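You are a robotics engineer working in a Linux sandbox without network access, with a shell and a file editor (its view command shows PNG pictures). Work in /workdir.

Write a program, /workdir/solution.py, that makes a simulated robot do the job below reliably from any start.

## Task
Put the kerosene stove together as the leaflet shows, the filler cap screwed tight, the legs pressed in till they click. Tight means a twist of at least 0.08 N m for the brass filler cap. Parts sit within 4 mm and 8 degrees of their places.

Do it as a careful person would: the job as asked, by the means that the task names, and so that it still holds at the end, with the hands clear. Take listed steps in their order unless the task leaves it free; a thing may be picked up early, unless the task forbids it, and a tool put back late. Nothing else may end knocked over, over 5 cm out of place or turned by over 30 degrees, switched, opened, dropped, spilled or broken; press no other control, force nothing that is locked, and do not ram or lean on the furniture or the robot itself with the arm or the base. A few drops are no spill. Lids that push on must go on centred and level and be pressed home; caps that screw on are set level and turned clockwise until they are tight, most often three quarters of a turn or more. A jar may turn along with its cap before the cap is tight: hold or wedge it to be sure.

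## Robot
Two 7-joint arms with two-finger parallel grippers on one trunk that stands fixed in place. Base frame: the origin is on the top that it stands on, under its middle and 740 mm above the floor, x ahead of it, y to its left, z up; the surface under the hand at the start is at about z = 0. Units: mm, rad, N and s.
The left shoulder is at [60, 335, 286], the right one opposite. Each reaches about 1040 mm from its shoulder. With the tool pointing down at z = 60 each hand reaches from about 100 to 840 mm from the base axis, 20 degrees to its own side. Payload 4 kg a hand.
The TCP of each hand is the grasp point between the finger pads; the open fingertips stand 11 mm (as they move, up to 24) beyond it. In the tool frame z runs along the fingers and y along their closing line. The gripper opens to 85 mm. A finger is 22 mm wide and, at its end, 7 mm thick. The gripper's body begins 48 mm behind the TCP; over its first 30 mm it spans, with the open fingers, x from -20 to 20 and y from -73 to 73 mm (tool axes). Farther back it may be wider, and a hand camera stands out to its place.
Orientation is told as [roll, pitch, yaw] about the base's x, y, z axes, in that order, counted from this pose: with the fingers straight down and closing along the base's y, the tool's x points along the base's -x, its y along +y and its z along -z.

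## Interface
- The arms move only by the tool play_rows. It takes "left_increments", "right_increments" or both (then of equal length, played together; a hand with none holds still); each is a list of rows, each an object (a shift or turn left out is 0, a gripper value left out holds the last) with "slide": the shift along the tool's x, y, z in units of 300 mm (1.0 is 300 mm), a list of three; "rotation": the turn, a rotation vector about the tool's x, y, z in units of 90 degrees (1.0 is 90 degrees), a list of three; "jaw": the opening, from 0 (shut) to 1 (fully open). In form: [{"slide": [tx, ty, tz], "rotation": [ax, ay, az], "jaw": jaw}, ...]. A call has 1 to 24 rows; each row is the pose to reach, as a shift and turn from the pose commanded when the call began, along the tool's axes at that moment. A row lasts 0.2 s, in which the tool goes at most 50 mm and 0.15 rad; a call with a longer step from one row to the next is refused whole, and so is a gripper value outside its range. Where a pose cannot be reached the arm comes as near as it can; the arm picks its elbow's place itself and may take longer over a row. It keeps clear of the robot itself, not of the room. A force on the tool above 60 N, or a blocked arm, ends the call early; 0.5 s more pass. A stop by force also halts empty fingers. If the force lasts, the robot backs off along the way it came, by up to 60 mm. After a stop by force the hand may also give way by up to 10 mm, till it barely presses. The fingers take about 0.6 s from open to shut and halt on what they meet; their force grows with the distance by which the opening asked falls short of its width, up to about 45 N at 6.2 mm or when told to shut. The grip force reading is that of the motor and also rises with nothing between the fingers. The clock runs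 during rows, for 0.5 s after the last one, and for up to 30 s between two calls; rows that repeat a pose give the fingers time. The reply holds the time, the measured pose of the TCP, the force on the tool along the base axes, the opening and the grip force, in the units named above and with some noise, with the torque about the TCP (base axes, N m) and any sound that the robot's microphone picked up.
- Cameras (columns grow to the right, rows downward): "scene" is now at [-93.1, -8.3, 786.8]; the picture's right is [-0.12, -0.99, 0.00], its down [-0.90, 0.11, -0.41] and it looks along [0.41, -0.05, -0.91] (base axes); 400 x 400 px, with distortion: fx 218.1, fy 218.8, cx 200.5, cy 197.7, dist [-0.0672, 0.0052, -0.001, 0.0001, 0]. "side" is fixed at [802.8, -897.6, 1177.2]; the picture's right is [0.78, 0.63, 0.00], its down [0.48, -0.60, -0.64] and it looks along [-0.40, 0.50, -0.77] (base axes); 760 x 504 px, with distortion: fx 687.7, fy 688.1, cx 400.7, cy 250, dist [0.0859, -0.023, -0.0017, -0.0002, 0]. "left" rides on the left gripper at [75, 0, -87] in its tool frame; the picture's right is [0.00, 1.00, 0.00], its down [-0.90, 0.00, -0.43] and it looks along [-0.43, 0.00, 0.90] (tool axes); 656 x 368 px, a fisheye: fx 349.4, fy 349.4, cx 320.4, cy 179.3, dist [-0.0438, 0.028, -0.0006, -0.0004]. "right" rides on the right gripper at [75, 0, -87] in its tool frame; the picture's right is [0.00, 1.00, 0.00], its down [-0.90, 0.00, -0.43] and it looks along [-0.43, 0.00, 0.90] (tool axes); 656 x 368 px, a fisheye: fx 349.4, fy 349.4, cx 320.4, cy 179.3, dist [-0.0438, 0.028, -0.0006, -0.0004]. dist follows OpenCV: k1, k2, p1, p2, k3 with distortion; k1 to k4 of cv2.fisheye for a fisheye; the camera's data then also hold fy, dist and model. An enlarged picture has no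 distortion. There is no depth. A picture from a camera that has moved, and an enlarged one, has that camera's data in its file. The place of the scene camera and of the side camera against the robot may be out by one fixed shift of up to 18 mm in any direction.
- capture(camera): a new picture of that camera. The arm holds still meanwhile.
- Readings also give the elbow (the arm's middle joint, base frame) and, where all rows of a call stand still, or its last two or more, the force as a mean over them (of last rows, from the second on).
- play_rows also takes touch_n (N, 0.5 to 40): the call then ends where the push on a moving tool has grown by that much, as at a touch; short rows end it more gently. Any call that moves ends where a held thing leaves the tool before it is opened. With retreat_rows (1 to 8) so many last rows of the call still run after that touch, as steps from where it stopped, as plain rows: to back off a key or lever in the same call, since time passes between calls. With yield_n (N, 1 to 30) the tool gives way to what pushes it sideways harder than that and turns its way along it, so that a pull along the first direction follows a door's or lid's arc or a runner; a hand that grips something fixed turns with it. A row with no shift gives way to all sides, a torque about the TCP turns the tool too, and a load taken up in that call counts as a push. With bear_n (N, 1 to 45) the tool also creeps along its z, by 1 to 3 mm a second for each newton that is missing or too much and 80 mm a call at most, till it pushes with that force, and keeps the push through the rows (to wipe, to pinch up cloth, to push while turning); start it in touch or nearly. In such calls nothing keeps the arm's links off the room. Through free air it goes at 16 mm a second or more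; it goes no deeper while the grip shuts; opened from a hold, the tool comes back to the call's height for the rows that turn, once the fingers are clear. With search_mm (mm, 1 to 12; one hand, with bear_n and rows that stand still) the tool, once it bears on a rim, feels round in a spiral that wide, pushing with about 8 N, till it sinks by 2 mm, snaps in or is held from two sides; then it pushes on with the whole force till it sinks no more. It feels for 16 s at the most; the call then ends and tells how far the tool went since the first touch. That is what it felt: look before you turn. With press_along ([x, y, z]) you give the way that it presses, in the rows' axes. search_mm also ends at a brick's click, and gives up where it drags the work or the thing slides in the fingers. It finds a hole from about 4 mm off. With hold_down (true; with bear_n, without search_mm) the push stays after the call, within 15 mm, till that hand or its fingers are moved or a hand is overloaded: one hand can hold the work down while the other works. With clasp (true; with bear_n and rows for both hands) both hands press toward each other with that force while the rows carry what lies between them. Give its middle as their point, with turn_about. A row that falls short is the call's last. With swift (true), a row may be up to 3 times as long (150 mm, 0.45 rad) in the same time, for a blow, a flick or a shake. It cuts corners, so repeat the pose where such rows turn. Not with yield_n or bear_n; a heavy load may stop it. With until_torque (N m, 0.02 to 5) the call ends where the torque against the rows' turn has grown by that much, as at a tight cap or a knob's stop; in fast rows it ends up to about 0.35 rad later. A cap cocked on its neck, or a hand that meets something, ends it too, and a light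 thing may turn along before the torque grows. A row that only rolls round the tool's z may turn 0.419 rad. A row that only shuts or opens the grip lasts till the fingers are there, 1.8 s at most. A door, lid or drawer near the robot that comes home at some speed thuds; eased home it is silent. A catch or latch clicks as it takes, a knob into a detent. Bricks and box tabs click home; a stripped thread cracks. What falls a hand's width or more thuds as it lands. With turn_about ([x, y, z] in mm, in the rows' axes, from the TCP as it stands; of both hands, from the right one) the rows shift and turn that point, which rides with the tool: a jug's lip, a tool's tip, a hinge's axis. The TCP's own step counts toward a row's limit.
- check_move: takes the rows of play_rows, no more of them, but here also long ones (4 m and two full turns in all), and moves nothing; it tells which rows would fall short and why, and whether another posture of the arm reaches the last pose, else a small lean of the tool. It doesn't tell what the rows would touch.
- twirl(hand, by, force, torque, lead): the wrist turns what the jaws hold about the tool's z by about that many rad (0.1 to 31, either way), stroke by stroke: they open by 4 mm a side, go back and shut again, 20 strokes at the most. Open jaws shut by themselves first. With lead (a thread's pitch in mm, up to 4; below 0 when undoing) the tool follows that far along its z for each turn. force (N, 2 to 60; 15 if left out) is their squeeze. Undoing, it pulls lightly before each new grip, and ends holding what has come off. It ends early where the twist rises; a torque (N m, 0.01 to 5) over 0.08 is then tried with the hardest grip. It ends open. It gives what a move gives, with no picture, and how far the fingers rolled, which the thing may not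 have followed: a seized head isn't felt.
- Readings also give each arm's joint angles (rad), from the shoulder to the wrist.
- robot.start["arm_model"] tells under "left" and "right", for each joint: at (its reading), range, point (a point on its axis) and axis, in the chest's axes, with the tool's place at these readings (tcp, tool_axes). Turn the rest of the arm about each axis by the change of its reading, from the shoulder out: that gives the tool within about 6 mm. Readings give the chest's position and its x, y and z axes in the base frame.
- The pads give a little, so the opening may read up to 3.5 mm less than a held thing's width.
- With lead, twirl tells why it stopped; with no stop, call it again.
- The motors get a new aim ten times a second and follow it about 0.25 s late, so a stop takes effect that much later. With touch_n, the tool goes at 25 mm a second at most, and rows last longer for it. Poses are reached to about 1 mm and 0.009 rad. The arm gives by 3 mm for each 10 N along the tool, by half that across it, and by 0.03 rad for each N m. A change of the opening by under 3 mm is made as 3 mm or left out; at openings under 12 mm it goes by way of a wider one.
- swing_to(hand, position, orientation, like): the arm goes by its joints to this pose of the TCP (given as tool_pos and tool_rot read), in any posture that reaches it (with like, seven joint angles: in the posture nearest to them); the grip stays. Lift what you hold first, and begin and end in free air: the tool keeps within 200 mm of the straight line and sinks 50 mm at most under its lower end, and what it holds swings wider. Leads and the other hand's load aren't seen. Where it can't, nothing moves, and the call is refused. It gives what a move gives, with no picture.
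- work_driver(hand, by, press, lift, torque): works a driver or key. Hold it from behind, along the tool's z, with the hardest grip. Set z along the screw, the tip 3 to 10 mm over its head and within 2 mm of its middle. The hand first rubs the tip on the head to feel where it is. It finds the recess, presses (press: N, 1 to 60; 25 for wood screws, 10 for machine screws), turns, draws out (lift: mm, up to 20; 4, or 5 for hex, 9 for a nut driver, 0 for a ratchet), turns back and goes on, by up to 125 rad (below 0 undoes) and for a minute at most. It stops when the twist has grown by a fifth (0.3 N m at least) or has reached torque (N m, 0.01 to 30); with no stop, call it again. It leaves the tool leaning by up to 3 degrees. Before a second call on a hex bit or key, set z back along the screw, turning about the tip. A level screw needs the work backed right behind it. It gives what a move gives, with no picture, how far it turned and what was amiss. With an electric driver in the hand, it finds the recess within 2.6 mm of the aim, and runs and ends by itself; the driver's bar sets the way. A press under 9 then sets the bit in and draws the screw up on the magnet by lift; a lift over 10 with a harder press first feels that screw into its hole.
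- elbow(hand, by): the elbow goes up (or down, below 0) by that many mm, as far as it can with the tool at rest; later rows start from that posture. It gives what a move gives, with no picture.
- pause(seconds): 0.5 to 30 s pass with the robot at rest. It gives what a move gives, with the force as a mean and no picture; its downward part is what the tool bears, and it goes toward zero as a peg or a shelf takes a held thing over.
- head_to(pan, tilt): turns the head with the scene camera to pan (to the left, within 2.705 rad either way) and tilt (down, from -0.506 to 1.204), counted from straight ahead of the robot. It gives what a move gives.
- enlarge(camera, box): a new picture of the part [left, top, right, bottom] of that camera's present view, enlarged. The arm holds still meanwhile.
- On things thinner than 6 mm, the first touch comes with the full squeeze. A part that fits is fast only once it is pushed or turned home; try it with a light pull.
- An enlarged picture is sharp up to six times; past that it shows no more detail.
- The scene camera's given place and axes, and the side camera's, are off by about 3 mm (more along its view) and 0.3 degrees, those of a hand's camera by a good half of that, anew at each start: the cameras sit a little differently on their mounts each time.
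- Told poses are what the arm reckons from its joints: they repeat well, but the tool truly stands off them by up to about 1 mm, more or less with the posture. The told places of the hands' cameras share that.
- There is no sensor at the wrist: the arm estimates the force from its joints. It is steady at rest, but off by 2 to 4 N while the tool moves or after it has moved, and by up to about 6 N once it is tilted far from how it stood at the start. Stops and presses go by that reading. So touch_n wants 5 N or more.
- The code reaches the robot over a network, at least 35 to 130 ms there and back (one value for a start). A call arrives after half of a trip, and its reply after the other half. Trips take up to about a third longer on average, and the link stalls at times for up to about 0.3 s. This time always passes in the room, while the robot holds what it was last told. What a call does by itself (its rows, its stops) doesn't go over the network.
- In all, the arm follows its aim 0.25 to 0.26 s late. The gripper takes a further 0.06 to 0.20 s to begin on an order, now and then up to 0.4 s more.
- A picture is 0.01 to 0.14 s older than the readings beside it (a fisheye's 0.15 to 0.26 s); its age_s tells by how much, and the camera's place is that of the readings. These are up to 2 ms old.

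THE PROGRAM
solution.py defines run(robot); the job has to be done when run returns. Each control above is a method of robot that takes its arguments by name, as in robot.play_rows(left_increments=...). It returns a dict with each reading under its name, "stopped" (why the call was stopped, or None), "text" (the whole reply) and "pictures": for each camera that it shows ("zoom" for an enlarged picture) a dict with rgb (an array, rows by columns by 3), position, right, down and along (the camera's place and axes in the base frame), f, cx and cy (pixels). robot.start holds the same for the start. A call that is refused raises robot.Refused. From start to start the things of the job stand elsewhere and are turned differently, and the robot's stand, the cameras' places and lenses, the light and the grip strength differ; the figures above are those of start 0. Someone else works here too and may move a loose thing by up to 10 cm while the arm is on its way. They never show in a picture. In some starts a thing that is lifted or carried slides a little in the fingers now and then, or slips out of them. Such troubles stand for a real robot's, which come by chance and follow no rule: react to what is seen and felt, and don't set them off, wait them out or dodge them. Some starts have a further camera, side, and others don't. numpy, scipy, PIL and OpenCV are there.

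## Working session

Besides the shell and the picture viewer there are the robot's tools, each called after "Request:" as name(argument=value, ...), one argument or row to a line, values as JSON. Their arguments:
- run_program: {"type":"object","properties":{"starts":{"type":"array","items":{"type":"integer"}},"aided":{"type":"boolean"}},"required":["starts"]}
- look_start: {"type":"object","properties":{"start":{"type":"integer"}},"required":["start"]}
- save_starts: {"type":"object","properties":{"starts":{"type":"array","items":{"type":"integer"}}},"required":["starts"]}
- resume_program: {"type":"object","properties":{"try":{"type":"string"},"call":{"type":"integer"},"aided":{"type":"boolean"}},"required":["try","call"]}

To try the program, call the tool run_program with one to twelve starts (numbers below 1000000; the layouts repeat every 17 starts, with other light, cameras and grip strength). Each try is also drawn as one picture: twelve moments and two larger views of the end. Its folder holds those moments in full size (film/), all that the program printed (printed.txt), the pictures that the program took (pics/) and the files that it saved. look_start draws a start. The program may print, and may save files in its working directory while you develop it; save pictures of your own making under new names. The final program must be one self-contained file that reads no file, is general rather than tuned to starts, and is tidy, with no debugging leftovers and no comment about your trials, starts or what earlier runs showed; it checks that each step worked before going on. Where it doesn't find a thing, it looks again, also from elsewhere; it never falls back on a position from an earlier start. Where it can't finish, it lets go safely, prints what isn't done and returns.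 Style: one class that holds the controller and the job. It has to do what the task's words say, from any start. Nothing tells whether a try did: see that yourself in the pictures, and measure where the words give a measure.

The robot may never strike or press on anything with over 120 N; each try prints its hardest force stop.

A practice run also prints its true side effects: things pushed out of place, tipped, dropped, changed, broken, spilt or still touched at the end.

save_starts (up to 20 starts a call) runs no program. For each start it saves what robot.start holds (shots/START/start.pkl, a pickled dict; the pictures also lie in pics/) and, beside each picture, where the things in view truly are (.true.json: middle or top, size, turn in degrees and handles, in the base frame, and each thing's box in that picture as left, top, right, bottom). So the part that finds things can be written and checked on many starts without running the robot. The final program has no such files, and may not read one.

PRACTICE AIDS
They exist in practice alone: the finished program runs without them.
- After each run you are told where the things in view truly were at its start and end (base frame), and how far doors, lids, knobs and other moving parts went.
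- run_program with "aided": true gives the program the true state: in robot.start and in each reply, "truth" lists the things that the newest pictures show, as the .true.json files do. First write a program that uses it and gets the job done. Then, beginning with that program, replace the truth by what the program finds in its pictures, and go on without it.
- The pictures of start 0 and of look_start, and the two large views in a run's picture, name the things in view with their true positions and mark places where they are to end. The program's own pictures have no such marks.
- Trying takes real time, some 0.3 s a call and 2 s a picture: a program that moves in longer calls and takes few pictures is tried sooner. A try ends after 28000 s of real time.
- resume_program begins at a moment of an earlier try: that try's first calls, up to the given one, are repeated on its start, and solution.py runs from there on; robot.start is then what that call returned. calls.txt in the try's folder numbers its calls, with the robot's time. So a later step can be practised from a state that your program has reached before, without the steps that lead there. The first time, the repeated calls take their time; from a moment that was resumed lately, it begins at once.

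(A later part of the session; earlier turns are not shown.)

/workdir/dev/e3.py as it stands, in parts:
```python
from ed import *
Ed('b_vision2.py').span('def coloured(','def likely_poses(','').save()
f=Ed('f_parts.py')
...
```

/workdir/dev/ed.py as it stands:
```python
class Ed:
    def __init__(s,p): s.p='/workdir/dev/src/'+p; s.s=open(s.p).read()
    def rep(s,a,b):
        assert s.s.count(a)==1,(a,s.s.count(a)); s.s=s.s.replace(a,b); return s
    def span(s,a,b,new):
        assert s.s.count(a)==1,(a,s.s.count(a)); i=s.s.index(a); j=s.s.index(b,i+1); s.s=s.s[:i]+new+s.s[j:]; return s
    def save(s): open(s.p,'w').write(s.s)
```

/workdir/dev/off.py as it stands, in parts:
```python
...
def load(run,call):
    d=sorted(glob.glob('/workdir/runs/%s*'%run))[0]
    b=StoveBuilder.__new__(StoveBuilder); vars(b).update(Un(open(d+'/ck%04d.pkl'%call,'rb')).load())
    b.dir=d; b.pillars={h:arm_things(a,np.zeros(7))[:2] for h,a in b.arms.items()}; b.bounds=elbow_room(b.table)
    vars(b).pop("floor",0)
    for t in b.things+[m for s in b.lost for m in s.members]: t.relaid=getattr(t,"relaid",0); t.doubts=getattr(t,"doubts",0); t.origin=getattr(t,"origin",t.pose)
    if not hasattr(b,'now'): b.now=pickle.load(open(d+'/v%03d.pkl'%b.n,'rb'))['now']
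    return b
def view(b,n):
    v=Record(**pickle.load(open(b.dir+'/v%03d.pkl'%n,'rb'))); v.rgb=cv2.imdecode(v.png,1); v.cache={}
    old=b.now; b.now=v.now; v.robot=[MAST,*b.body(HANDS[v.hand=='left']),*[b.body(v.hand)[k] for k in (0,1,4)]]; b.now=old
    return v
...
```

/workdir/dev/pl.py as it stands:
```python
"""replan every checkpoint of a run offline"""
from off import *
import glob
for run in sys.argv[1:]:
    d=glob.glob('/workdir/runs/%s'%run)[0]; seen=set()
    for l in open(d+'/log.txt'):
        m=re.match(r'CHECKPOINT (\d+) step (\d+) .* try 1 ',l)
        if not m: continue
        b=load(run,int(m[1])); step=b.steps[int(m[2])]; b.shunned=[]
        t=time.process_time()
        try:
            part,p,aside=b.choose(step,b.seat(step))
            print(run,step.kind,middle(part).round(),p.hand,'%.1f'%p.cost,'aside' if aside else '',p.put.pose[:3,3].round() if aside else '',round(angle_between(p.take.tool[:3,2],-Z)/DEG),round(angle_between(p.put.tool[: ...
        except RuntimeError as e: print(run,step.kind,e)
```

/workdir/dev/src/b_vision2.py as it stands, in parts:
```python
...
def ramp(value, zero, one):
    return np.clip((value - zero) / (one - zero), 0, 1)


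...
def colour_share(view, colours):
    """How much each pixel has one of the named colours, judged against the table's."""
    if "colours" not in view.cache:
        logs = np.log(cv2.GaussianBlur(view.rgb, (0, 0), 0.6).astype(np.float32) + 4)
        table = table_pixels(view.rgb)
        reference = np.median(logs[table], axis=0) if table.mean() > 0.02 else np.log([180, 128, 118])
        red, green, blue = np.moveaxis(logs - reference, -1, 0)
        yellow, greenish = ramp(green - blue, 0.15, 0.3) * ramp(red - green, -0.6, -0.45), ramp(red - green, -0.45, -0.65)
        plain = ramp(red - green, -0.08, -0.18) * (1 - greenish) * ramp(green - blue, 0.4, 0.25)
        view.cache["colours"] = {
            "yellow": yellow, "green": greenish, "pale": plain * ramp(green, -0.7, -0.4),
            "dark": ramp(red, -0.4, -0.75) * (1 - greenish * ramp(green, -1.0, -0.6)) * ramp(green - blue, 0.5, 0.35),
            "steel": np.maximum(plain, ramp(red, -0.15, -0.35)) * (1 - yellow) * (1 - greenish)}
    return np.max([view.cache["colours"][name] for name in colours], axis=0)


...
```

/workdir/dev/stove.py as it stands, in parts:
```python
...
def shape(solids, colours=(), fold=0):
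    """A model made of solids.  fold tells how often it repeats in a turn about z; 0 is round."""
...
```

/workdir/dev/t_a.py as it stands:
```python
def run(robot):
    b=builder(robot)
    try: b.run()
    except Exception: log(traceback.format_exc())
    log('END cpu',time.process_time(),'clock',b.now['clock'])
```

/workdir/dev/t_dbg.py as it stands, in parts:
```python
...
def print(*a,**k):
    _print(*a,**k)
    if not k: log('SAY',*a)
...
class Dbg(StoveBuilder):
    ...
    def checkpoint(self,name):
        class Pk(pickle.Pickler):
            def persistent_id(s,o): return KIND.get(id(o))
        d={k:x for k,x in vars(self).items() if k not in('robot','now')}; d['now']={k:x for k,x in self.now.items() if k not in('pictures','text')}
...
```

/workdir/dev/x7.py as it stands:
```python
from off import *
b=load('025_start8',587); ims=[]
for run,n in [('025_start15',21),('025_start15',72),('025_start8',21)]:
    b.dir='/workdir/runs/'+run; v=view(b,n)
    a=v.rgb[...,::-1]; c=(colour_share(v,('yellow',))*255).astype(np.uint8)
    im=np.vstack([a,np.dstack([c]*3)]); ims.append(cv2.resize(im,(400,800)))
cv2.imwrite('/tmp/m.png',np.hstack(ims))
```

View /tmp/m.png

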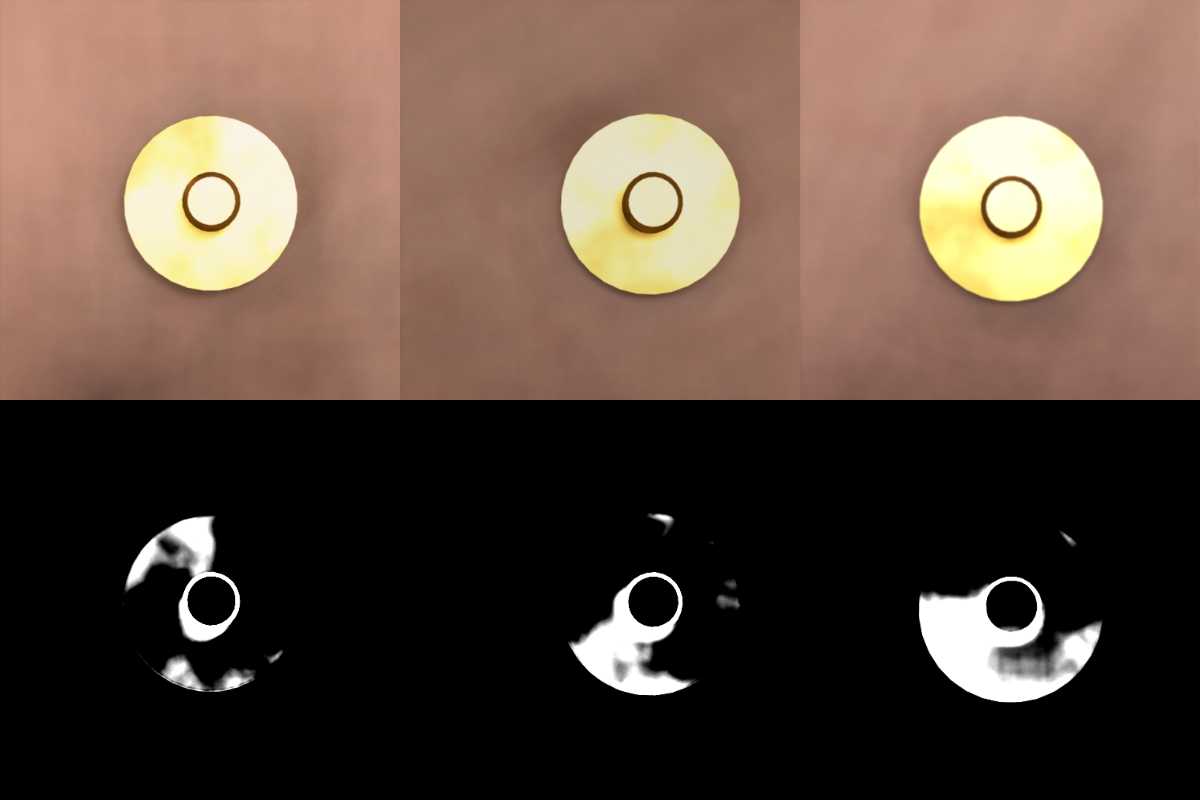

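```bash
cd /workdir/dev; cat > e4.py <<'EOF'
from ed import *
v=Ed('b_vision2.py')
v.rep('''        yellow, greenish = ramp(green - blue, 0.15, 0.3) * ramp(red - green, -0.6, -0.45), ramp(red - green, -0.45, -0.65)
''','''        glaring = ramp(logs[..., :2].min(-1), 5.46, 5.51) * ramp(logs[..., 1] - logs[..., 2], 0.05, 0.1)
        yellow = np.maximum(ramp(green - blue, 0.15, 0.3) * ramp(red - green, -0.6, -0.45), glaring)
        greenish = ramp(red - green, -0.45, -0.65)
''').save()
EOF
python3 e4.py && ./build.sh t_dbg.py t_a.py; python3 x7.py; timeout 500 python3 pl.py 025_start8 025_start14
```

```text
025_start8 cap [180. 400.   9.] right 5.9   15 15 4.9s
025_start8 wick [165. 185.  33.] right 9.9   0 0 4.3s
025_start8 wick [127. 174.  33.] right 9.2   0 0 3.6s
025_start8 wick [154. 224.  33.] right 9.9   0 0 2.9s
025_start8 wick [116. 213.  33.] right 10.8   0 0 2.5s
025_start8 wick [144. 262.  33.] right 13.7   15 15 2.7s
025_start8 wick [105. 251.  33.] right 17.2   30 30 3.9s
025_start8 narrow tube [415. 213.  40.] left 1.0   0 0 0.3s
025_start8 spreader [249. 501.  12.] left 5.3   0 0 2.4s
025_start8 wide tube [403. 385.  44.] left 4.4   0 0 1.7s
025_start8 leg [ 218. -151.   74.] left 0.7   0 0 12.6s
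025_start8 leg [ 205. -194.   74.] left 1.5   0 0 0.7s
025_start8 leg [ 192. -237.   74.] left 1.1   0 0 0.6s
025_start8 ring [ 378. -206.    7.] left 0.7   0 0 0.4s
025_start8 rest [ 227. -326.   15.] left 3.4   0 0 0.6s
025_start8 rest [ 295. -439.   15.] right 4.5   0 0 0.4s
025_start14 cap [488. 440.   9.] left 1.3   0 0 0.3s
025_start14 wick [107. 160.  33.] right 9.8   0 0 3.6s
025_start14 wick [125. 196.  33.] right 9.3   0 0 2.5s
025_start14 wick [143. 232.  33.] right 10.9   0 0 2.2s
025_start14 wick [ 71. 178.  33.] right 9.3   0 0 2.4s
025_start14 wick [ 89. 214.  33.] right 12.7   15 15 2.5s
025_start14 wick [107. 250.  33.] right 16.9   30 30 3.6s
025_start14 narrow tube [421. 201.  40.] left 0.8   0 0 0.3s
025_start14 spreader [256. 348.  12.] right 4.6   0 0 1.7s
```

View /tmp/m.png

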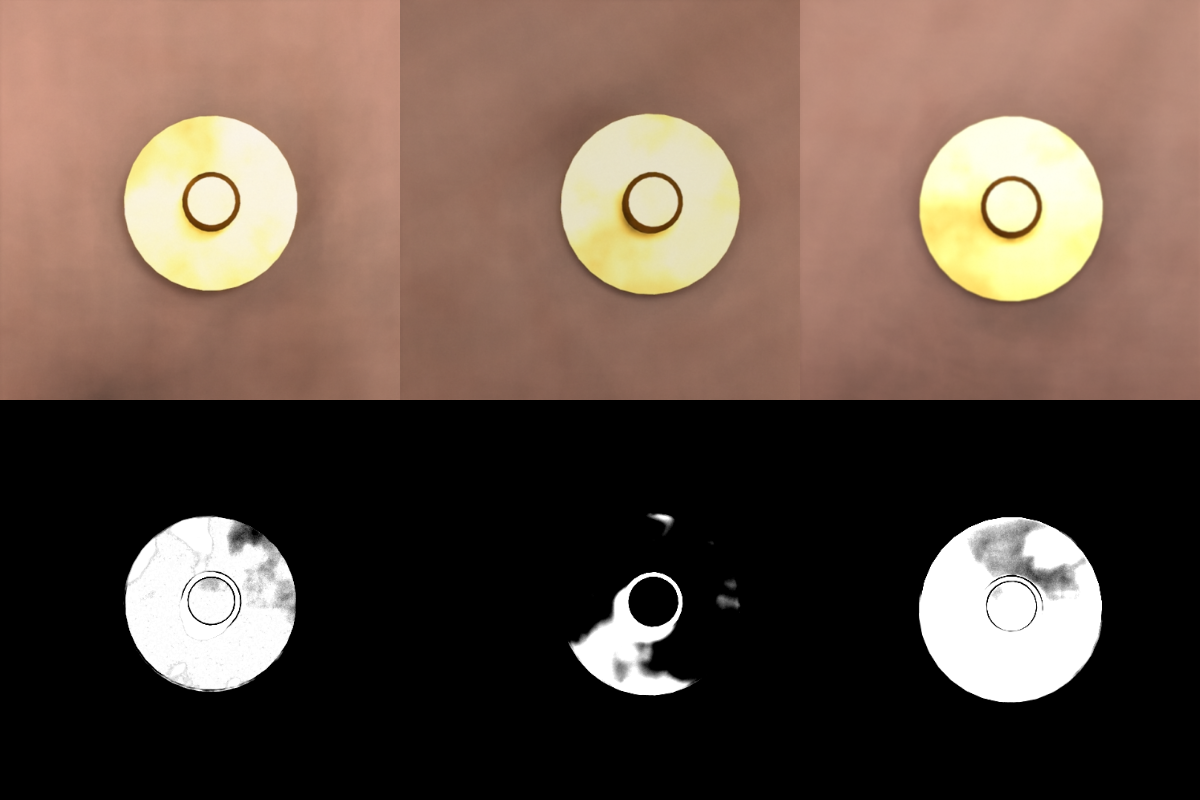

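```bash
cd /workdir/dev; python3 - <<'EOF'
from off import *
b=load('025_start8',587); b.dir='/workdir/runs/025_start15'; v=view(b,72); h,w=v.rgb.shape[:2]
print(v.rgb[int(h*.4),int(w*.72)],v.rgb[int(h*.5),int(w*.63)],v.rgb[int(h*.35),int(w*.55)],v.rgb[20,20])
EOF
sed -i 's/ramp(logs\[..., :2\].min(-1), 5.46, 5.51)/ramp(logs[..., :2].min(-1), 5.38, 5.44)/' src/b_vision2.py; ./build.sh t_dbg.py t_a.py; grep -n glaring src/b_vision2.py; sed -i 's/KIND.get(id(o))/KIND.get(id(o))/' t_dbg.py
```

```text
[230 224 193] [230 224 182] [229 224 194] [149 112  95]
22:        glaring = ramp(logs[..., :2].min(-1), 5.38, 5.44) * ramp(logs[..., 1] - logs[..., 2], 0.05, 0.1)
23:        yellow = np.maximum(ramp(green - blue, 0.15, 0.3) * ramp(red - green, -0.6, -0.45), glaring)
```

```bash
cd /workdir/dev; cat > e5.py <<'EOF'
from ed import *
v=Ed('b_vision2.py')
v.span('''        glaring =''','''        plain =''','''        glaring = ramp(green - max(green.max(), 0.5), -0.1, -0.04) * ramp(logs[..., 1] - logs[..., 2], 0.05, 0.1)
        yellow = np.maximum(ramp(green - blue, 0.15, 0.3), glaring) * ramp(red - green, -0.6, -0.45)
        greenish = ramp(red - green, -0.45, -0.65)
''').save()
EOF
python3 e5.py; ./build.sh t_dbg.py t_a.py; python3 - <<'EOF'
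from off import *
b=load('025_start8',587)
for run,n in [('025_start15',21),('025_start15',72),('025_start8',21)]:
    b.dir='/workdir/runs/'+run; v=view(b,n); h,w=v.rgb.shape[:2]; print(colour_share(v,('yellow',)).mean(), (v.rgb[...,1]>205).mean())
EOF
```

```text
0.13925801 0.1407196037463729
0.1551253 0.1460655361429144
0.15573214 0.15717085208303092
```

Request:
run_program(
  starts=[4,14,8,12],
  aided=true,
)

```text
start 4: the program ran to its end; ended at 1887 s after 993 calls; force stops 0; side effects: none; picture: runs/026_start4/film.png
truly, at the start (base frame, mm): stiff wick middle [219.0, 353.0, 33.0], turned -76.0 degrees; stiff wick middle [257.0, 363.0, 33.0], turned -76.0 degrees; stiff wick middle [228.0, 314.0, 33.0], turned -76.0 degrees; stiff wick middle [267.0, 324.0, 33.0], turned -76.0 degrees; stiff wick middle [238.0, 276.0, 33.0], turned -76.0 degrees; stiff wick middle [277.0, 285.0, 33.0], turned -76.0 degrees; narrow flame tube middle [325.0, 407.0, 40.0], turned 103.0 degrees; brass flame spreader middle [462.0, 555.0, 13.0], turned 23.0 degrees; wide flame tube middle [460.0, 395.0, 44.0], turned 53.0 degrees; stove top ring middle [377.0, -136.0, 8.0], turned -90.0 degrees; iron pot rest middle [135.0, -15.0, 15.0], turned -173.0 degrees; iron pot rest middle [54.0, -217.0, 15.0], turned 32.0 degrees; iron pot rest middle [165.0, -246.0, 15.0], turned 132.0 degrees; brass filler cap middle [239.0, 463.0, 9.0], turned -159.0 degrees; stove leg middle [252.0, -95.0, 74.0], turned -103.0 degrees; stove leg middle [242.0, -139.0, 74.0], turned -103.0 degrees
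truly, at the end (base frame, mm): stiff wick middle [291.0, 65.0, 79.0], turned -1.0 degrees; stiff wick middle [320.0, 81.0, 79.0], turned -108.0 degrees; stiff wick middle [261.0, 117.0, 79.0], turned -92.0 degrees; stiff wick middle [261.0, 83.0, 79.0], turned -91.0 degrees; stiff wick middle [291.0, 133.0, 79.0], turned -91.0 degrees; stiff wick middle [321.0, 116.0, 79.0], turned -94.0 degrees; narrow flame tube middle [291.0, 99.0, 119.0], turned 43.0 degrees; brass flame spreader middle [291.0, 98.0, 165.0], turned -54.0 degrees; wide flame tube middle [292.0, 99.0, 123.0], turned -19.0 degrees; stove top ring middle [291.0, 99.0, 184.0], turned -91.0 degrees; iron pot rest middle [230.0, 116.0, 192.0], turned 178.0 degrees; iron pot rest middle [409.0, -77.0, 15.0], turned 45.0 degrees; iron pot rest middle [322.0, 151.0, 197.0], turned 60.0 degrees; brass filler cap middle [205.0, 100.0, 59.0], turned 144.0 degrees; stove leg middle [366.0, 99.0, 120.0], turned -31.0 degrees; stove leg middle [254.0, 165.0, 120.0], turned 89.0 degrees
the rest slipped out of the left hand
the rest does not go in
the left hand has no free way
no rest is where one seemed to be
no rest is where one seemed to be
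no rest is where one seemed to be
no rest is where one seemed to be
no rest is where one seemed to be
no rest is where one seemed to be
no rest is where one seemed to be
no rest is where one seemed to be
a place cannot be looked at
no rest is where one seemed to be
no rest is where one seemed to be
no rest is where one seemed to be
no rest is where one seemed to be
no rest is where one seemed to be
no rest is where one seemed to be
no rest is where one seemed to be
no rest is where one seemed to be
no rest is where one seemed to be
a place cannot be looked at
a place cannot be looked at
giving up on the rest
Not done: rest, rest

start 14: the program ran to its end; ended at 1104 s after 637 calls; force stops 0; side effects: none; picture: runs/026_start14/film.png
truly, at the start (base frame, mm): stiff wick middle [106.0, 249.0, 33.0], turned -117.0 degrees; stiff wick middle [142.0, 232.0, 33.0], turned -117.0 degrees; stiff wick middle [89.0, 214.0, 33.0], turned -117.0 degrees; stiff wick middle [124.0, 196.0, 33.0], turned -117.0 degrees; stiff wick middle [71.0, 178.0, 33.0], turned -117.0 degrees; stiff wick middle [106.0, 160.0, 33.0], turned -117.0 degrees; narrow flame tube middle [421.0, 201.0, 40.0], turned 154.0 degrees; brass flame spreader middle [255.0, 348.0, 13.0], turned -44.0 degrees; wide flame tube middle [388.0, 332.0, 44.0], turned 141.0 degrees; stove top ring middle [377.0, -207.0, 8.0], turned -90.0 degrees; iron pot rest middle [262.0, -423.0, 15.0], turned -33.0 degrees; iron pot rest middle [143.0, -281.0, 15.0], turned 172.0 degrees; iron pot rest middle [214.0, -303.0, 15.0], turned 24.0 degrees; brass filler cap middle [487.0, 439.0, 9.0], turned -156.0 degrees; stove leg middle [134.0, -96.0, 74.0], turned -109.0 degrees; stove leg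 middle [120.0, -138.0, 74.0], turned -109.0 degrees
truly, at the end (base frame, mm): stiff wick middle [321.0, 11.0, 79.0], turned -105.0 degrees; stiff wick middle [263.0, 45.0, 79.0], turned -135.0 degrees; stiff wick middle [292.0, -6.0, 79.0], turned 15.0 degrees; stiff wick middle [292.0, 62.0, 79.0], turned -135.0 degrees; stiff wick middle [262.0, 11.0, 79.0], turned -152.0 degrees; stiff wick middle [322.0, 45.0, 79.0], turned -150.0 degrees; narrow flame tube middle [292.0, 27.0, 119.0], turned 124.0 degrees; brass flame spreader middle [292.0, 28.0, 165.0], turned -59.0 degrees; wide flame tube middle [292.0, 28.0, 123.0], turned 79.0 degrees; stove top ring middle [292.0, 28.0, 184.0], turned -90.0 degrees; iron pot rest middle [323.0, -24.0, 197.0], turned -61.0 degrees; iron pot rest middle [231.0, 27.0, 197.0], turned 180.0 degrees; iron pot rest middle [322.0, 81.0, 197.0], turned 60.0 degrees; brass filler cap middle [206.0, 28.0, 59.0], turned 131.0 degrees; stove leg middle [367.0, 28.0, 120.0], turned -33.0 degrees; stove leg middle [254.0, 93.0, 120.0], turned 76.0 degrees
The stove is together.

start 8: the program ran to its end; ended at 1161 s after 652 calls; force stops 0; side effects: none; picture: runs/026_start8/film.png
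truly, at the start (base frame, mm): stiff wick middle [103.0, 250.0, 33.0], turned -74.0 degrees; stiff wick middle [142.0, 261.0, 33.0], turned -74.0 degrees; stiff wick middle [114.0, 212.0, 33.0], turned -74.0 degrees; stiff wick middle [153.0, 223.0, 33.0], turned -74.0 degrees; stiff wick middle [125.0, 174.0, 33.0], turned -74.0 degrees; stiff wick middle [164.0, 185.0, 33.0], turned -74.0 degrees; narrow flame tube middle [413.0, 212.0, 40.0], turned 69.0 degrees; brass flame spreader middle [248.0, 500.0, 13.0], turned 113.0 degrees; wide flame tube middle [402.0, 384.0, 44.0], turned -47.0 degrees; stove top ring middle [377.0, -207.0, 8.0], turned -90.0 degrees; iron pot rest middle [227.0, -326.0, 15.0], turned 128.0 degrees; iron pot rest middle [386.0, -450.0, 15.0], turned -13.0 degrees; iron pot rest middle [295.0, -440.0, 15.0], turned 16.0 degrees; brass filler cap middle [179.0, 398.0, 9.0], turned -131.0 degrees; stove leg middle [216.0, -149.0, 74.0], turned -107.0 degrees; stove leg middle [203.0, -192.0, 74.0], turned -107.0 degrees
truly, at the end (base frame, mm): stiff wick middle [322.0, 11.0, 79.0], turned -61.0 degrees; stiff wick middle [293.0, -5.0, 79.0], turned 25.0 degrees; stiff wick middle [264.0, 12.0, 79.0], turned -91.0 degrees; stiff wick middle [264.0, 46.0, 79.0], turned -91.0 degrees; stiff wick middle [294.0, 63.0, 79.0], turned -91.0 degrees; stiff wick middle [323.0, 45.0, 79.0], turned -91.0 degrees; narrow flame tube middle [294.0, 29.0, 119.0], turned 68.0 degrees; brass flame spreader middle [293.0, 29.0, 165.0], turned 82.0 degrees; wide flame tube middle [293.0, 29.0, 123.0], turned -110.0 degrees; stove top ring middle [293.0, 28.0, 184.0], turned -90.0 degrees; iron pot rest middle [324.0, 81.0, 197.0], turned 60.0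 degrees; iron pot rest middle [323.0, -24.0, 197.0], turned -60.0 degrees; iron pot rest middle [233.0, 29.0, 197.0], turned 180.0 degrees; brass filler cap middle [207.0, 30.0, 59.0], turned -84.0 degrees; stove leg middle [368.0, 27.0, 120.0], turned 29.0 degrees; stove leg middle [257.0, 94.0, 120.0], turned 73.0 degrees
The stove is together.

start 12: the program ran to its end; ended at 1100 s after 637 calls; force stops 0; side effects: none; picture: runs/026_start12/film.png
truly, at the start (base frame, mm): stiff wick middle [218.0, 325.0, 33.0], turned -113.0 degrees; stiff wick middle [255.0, 310.0, 33.0], turned -113.0 degrees; stiff wick middle [202.0, 288.0, 33.0], turned -113.0 degrees; stiff wick middle [239.0, 273.0, 33.0], turned -113.0 degrees; stiff wick middle [187.0, 251.0, 33.0], turned -113.0 degrees; stiff wick middle [224.0, 236.0, 33.0], turned -113.0 degrees; narrow flame tube middle [379.0, 237.0, 40.0], turned -128.0 degrees; brass flame spreader middle [326.0, 412.0, 13.0], turned 163.0 degrees; wide flame tube middle [485.0, 334.0, 44.0], turned 131.0 degrees; stove top ring middle [377.0, -207.0, 8.0], turned -90.0 degrees; iron pot rest middle [276.0, -324.0, 15.0], turned -46.0 degrees; iron pot rest middle [237.0, -348.0, 15.0], turned -107.0 degrees; iron pot rest middle [263.0, -411.0, 15.0], turned 42.0 degrees; brass filler cap middle [286.0, 473.0, 9.0], turned 8.0 degrees; stove leg middle [252.0, -163.0, 74.0], turned -127.0 degrees; stove leg middle [225.0, -199.0, 74.0], turned -127.0 degrees
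truly, at the end (base frame, mm): stiff wick middle [320.0, 12.0, 79.0], turned -135.0 degrees; stiff wick middle [291.0, -6.0, 79.0], turned -135.0 degrees; stiff wick middle [262.0, 12.0, 79.0], turned -136.0 degrees; stiff wick middle [262.0, 45.0, 79.0], turned -121.0 degrees; stiff wick middle [291.0, 63.0, 79.0], turned -136.0 degrees; stiff wick middle [321.0, 46.0, 79.0], turned -135.0 degrees; narrow flame tube middle [291.0, 28.0, 119.0], turned -129.0 degrees; brass flame spreader middle [292.0, 27.0, 165.0], turned 87.0 degrees; wide flame tube middle [291.0, 28.0, 123.0], turned 59.0 degrees; stove top ring middle [291.0, 28.0, 184.0], turned -90.0 degrees; iron pot rest middle [322.0, 81.0, 197.0], turned 59.0 degrees; iron pot rest middle [231.0, 28.0, 197.0], turned 179.0 degrees; iron pot rest middle [321.0, -24.0, 197.0], turned -60.0 degrees; brass filler cap middle [205.0, 28.0, 59.0], turned -80.0 degrees; stove leg middle [366.0, 28.0, 120.0], turned -31.0 degrees; stove leg middle [254.0, 93.0, 120.0], turned -44.0 degrees
The stove is together.
```

```bash
cd /workdir/dev; cat brief.sh; grep -n "CHECKPOINT\|SAY\|ANYWHERE\|PLAN\|TRUTH\|RELEASED" ../runs/026_start4/log.txt | sed -n '/step 14/,$p' | cut -c1-190
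```

```text
#!/bin/bash
# brief.sh run : events only
for d in /workdir/runs/$1*; do echo "=== $d"; grep -E '^(PLAN|TRUTH|END|SAY|REFUSED|ANYWHERE|FAULT|Traceback|.*Error)|twirl|left the|heard|search_mm|thud|crack|sound|blocked|overload' $d/log.txt | sed 's/; the commanded pose now.*got//; s/ F \[[^]]*\]//' | cut -c1-${2:-300}; done
706:CHECKPOINT 564 step 14 rest try 1 clock 974.2
716:PLAN rest [129.65 -16.56  15.  ] 1 None 0.7s
717:PLAN rest [ 162.58 -247.     15.  ] 1 ('left', np.float64(11.8), 68, 'tilts', 30, 30) 2.6s
749:RELEASED rest [326.04 161.08 182.59] [ 0.42 -0.12 59.63]
755:TRUTH [('iron pot rest', [322.0, 151.0, 197.0], 60.0, 0)] mine [321.56 151.88 196.62]
756:CHECKPOINT 606 step 15 rest try 1 clock 1057.0
757:PLAN rest [129.65 -16.56  15.  ] 1 ('left', np.float64(14.2), 112, 'tilts', 30, 30) 1.0s
852:SAY the rest does not go in
854:SAY the left hand has no free way
860:CHECKPOINT 686 step 15 rest try 2 clock 1158.3
881:ANYWHERE rest [113, 114, 115, 116] merit 0.20 [269.21 126.48 152.16] axis [-0.75 -0.38  0.54] 12.8s
888:SAY no rest is where one seemed to be
892:SAY no rest is where one seemed to be
900:SAY no rest is where one seemed to be
904:SAY no rest is where one seemed to be
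911:SAY no rest is where one seemed to be
914:SAY no rest is where one seemed to be
922:SAY no rest is where one seemed to be
926:SAY no rest is where one seemed to be
930:SAY a place cannot be looked at
935:SAY no rest is where one seemed to be
944:SAY no rest is where one seemed to be
947:SAY no rest is where one seemed to be
959:SAY no rest is where one seemed to be
962:SAY no rest is where one seemed to be
970:SAY no rest is where one seemed to be
977:SAY no rest is where one seemed to be
985:SAY no rest is where one seemed to be
991:SAY no rest is where one seemed to be
997:SAY a place cannot be looked at
998:SAY a place cannot be looked at
1018:ANYWHERE rest [145, 146, 147, 148] merit 0.59 [229.43 115.54 192.08] axis [ 0.03  0.91 -0.42] 12.7s
1019:PLAN rest [229.43 115.54 192.08] 1 None 0.1s
1020:PLAN rest [229.43 115.54 192.08] 48 None 0.1s
1021:PLAN rest [229.43 115.54 192.08] 48 None 0.1s
1022:PLAN rest [229.43 115.54 192.08] 48 None 0.1s
1023:PLAN rest [229.43 115.54 192.08] 48 None 0.1s
1024:PLAN rest [  53.39 -219.     15.  ] 1 None 1.3s
1025:PLAN rest [  53.39 -219.     15.  ] 48 ('left', np.float64(5.4), 67, 'tilts', 15, 15) 0.4s
1048:CHECKPOINT 851 step 15 rest try 3 clock 1626.9
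1049:PLAN rest [229.43 115.54 192.08] 1 None 0.1s
1050:PLAN rest [229.43 115.54 192.08] 48 None 0.1s
1051:PLAN rest [229.43 115.54 192.08] 48 None 0.1s
1052:PLAN rest [229.43 115.54 192.08] 48 None 0.1s
1053:PLAN rest [229.43 115.54 192.08] 48 None 0.1s
1054:PLAN rest [407.45 -75.9   15.  ] 1 None 4.1s
1055:PLAN rest [407.45 -75.9   15.  ] 48 ('left', np.float64(0.4), 7, 'tilts', 0, 0) 0.2s
1069:CHECKPOINT 864 step 15 rest try 4 clock 1657.7
1070:PLAN rest [229.43 115.54 192.08] 1 None 0.1s
1071:PLAN rest [229.43 115.54 192.08] 48 None 0.1s
1072:PLAN rest [229.43 115.54 192.08] 48 None 0.1s
1073:PLAN rest [229.43 115.54 192.08] 48 None 0.1s
1074:PLAN rest [229.43 115.54 192.08] 48 None 0.1s
1075:PLAN rest [407.45 -75.9   15.  ] 1 None 3.7s
1076:PLAN rest [407.45 -75.9   15.  ] 48 ('left', np.float64(0.0), 7, 'tilts', 0, 0) 0.2s
1091:CHECKPOINT 878 step 15 rest try 5 clock 1681.6
1092:PLAN rest [229.43 115.54 192.08] 1 None 0.1s
1093:PLAN rest [229.43 115.54 192.08] 48 None 0.1s
1094:PLAN rest [229.43 115.54 192.08] 48 None 0.1s
1095:PLAN rest [229.43 115.54 192.08] 48 None 0.1s
1096:PLAN rest [229.43 115.54 192.08] 48 None 0.1s
1097:PLAN rest [407.45 -75.9   15.  ] 1 None 4.0s
1098:PLAN rest [407.45 -75.9   15.  ] 48 ('left', np.float64(0.0), 7, 'tilts', 0, 0) 0.2s
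1113:CHECKPOINT 892 step 15 rest try 6 clock 1706.1
1114:PLAN rest [229.43 115.54 192.08] 1 None 0.1s
1115:PLAN rest [229.43 115.54 192.08] 48 None 0.1s
1116:PLAN rest [229.43 115.54 192.08] 48 None 0.1s
1117:PLAN rest [229.43 115.54 192.08] 48 None 0.1s
1118:PLAN rest [229.43 115.54 192.08] 48 None 0.1s
1119:PLAN rest [407.45 -75.9   15.  ] 1 None 4.0s
1120:PLAN rest [407.45 -75.9   15.  ] 48 ('left', np.float64(0.0), 7, 'tilts', 0, 0) 0.2s
1134:CHECKPOINT 905 step 15 rest try 7 clock 1729.6
1135:PLAN rest [229.43 115.54 192.08] 1 None 0.1s
1136:PLAN rest [229.43 115.54 192.08] 48 None 0.1s
1137:PLAN rest [229.43 115.54 192.08] 48 None 0.1s
1138:PLAN rest [229.43 115.54 192.08] 48 None 0.1s
1139:PLAN rest [229.43 115.54 192.08] 48 None 0.1s
1140:PLAN rest [407.45 -75.9   15.  ] 1 None 4.0s
1141:PLAN rest [407.45 -75.9   15.  ] 48 ('left', np.float64(0.0), 7, 'tilts', 0, 0) 0.2s
1155:CHECKPOINT 918 step 15 rest try 8 clock 1753.2
1156:PLAN rest [229.43 115.54 192.08] 1 None 0.1s
1157:PLAN rest [229.43 115.54 192.08] 48 None 0.1s
1158:PLAN rest [229.43 115.54 192.08] 48 None 0.1s
1159:PLAN rest [229.43 115.54 192.08] 48 None 0.1s
1160:PLAN rest [229.43 115.54 192.08] 48 None 0.1s
1161:PLAN rest [407.45 -75.9   15.  ] 1 None 4.1s
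1162:PLAN rest [407.45 -75.9   15.  ] 48 ('left', np.float64(0.0), 7, 'tilts', 0, 0) 0.2s
1177:CHECKPOINT 932 step 15 rest try 9 clock 1777.7
1178:PLAN rest [229.43 115.54 192.08] 1 None 0.1s
1179:PLAN rest [229.43 115.54 192.08] 48 None 0.1s
1180:PLAN rest [229.43 115.54 192.08] 48 None 0.1s
1181:PLAN rest [229.43 115.54 192.08] 48 None 0.1s
1182:PLAN rest [229.43 115.54 192.08] 48 None 0.1s
1183:PLAN rest [407.45 -75.9   15.  ] 1 None 4.0s
1184:PLAN rest [407.45 -75.9   15.  ] 48 ('left', np.float64(0.0), 7, 'tilts', 0, 0) 0.2s
1199:CHECKPOINT 946 step 15 rest try 10 clock 1802.2
1200:PLAN rest [229.43 115.54 192.08] 1 None 0.1s
1201:PLAN rest [229.43 115.54 192.08] 48 None 0.1s
1202:PLAN rest [229.43 115.54 192.08] 48 None 0.1s
1203:PLAN rest [229.43 115.54 192.08] 48 None 0.1s
1204:PLAN rest [229.43 115.54 192.08] 48 None 0.1s
1205:PLAN rest [407.45 -75.9   15.  ] 1 None 4.4s
1206:PLAN rest [407.45 -75.9   15.  ] 48 ('left', np.float64(0.0), 7, 'tilts', 0, 0) 0.2s
1222:CHECKPOINT 961 step 15 rest try 11 clock 1827.8
1223:PLAN rest [229.43 115.54 192.08] 1 None 0.1s
1224:PLAN rest [229.43 115.54 192.08] 48 None 0.1s
1225:PLAN rest [229.43 115.54 192.08] 48 None 0.1s
1226:PLAN rest [229.43 115.54 192.08] 48 None 0.1s
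1227:PLAN rest [229.43 115.54 192.08] 48 None 0.1s
1228:PLAN rest [407.45 -75.9   15.  ] 1 None 4.6s
1229:PLAN rest [407.45 -75.9   15.  ] 48 ('left', np.float64(0.0), 7, 'tilts', 0, 0) 0.2s
1244:CHECKPOINT 975 step 15 rest try 12 clock 1852.8
1245:PLAN rest [229.43 115.54 192.08] 1 None 0.1s
1246:PLAN rest [229.43 115.54 192.08] 48 None 0.1s
1247:PLAN rest [229.43 115.54 192.08] 48 None 0.1s
1248:PLAN rest [229.43 115.54 192.08] 48 None 0.1s
1249:PLAN rest [229.43 115.54 192.08] 48 None 0.1s
1250:PLAN rest [407.45 -75.9   15.  ] 1 None 4.2s
1251:PLAN rest [407.45 -75.9   15.  ] 48 ('left', np.float64(0.0), 7, 'tilts', 0, 0) 0.2s
1266:SAY giving up on the rest
1271:SAY Not done: rest, rest
```

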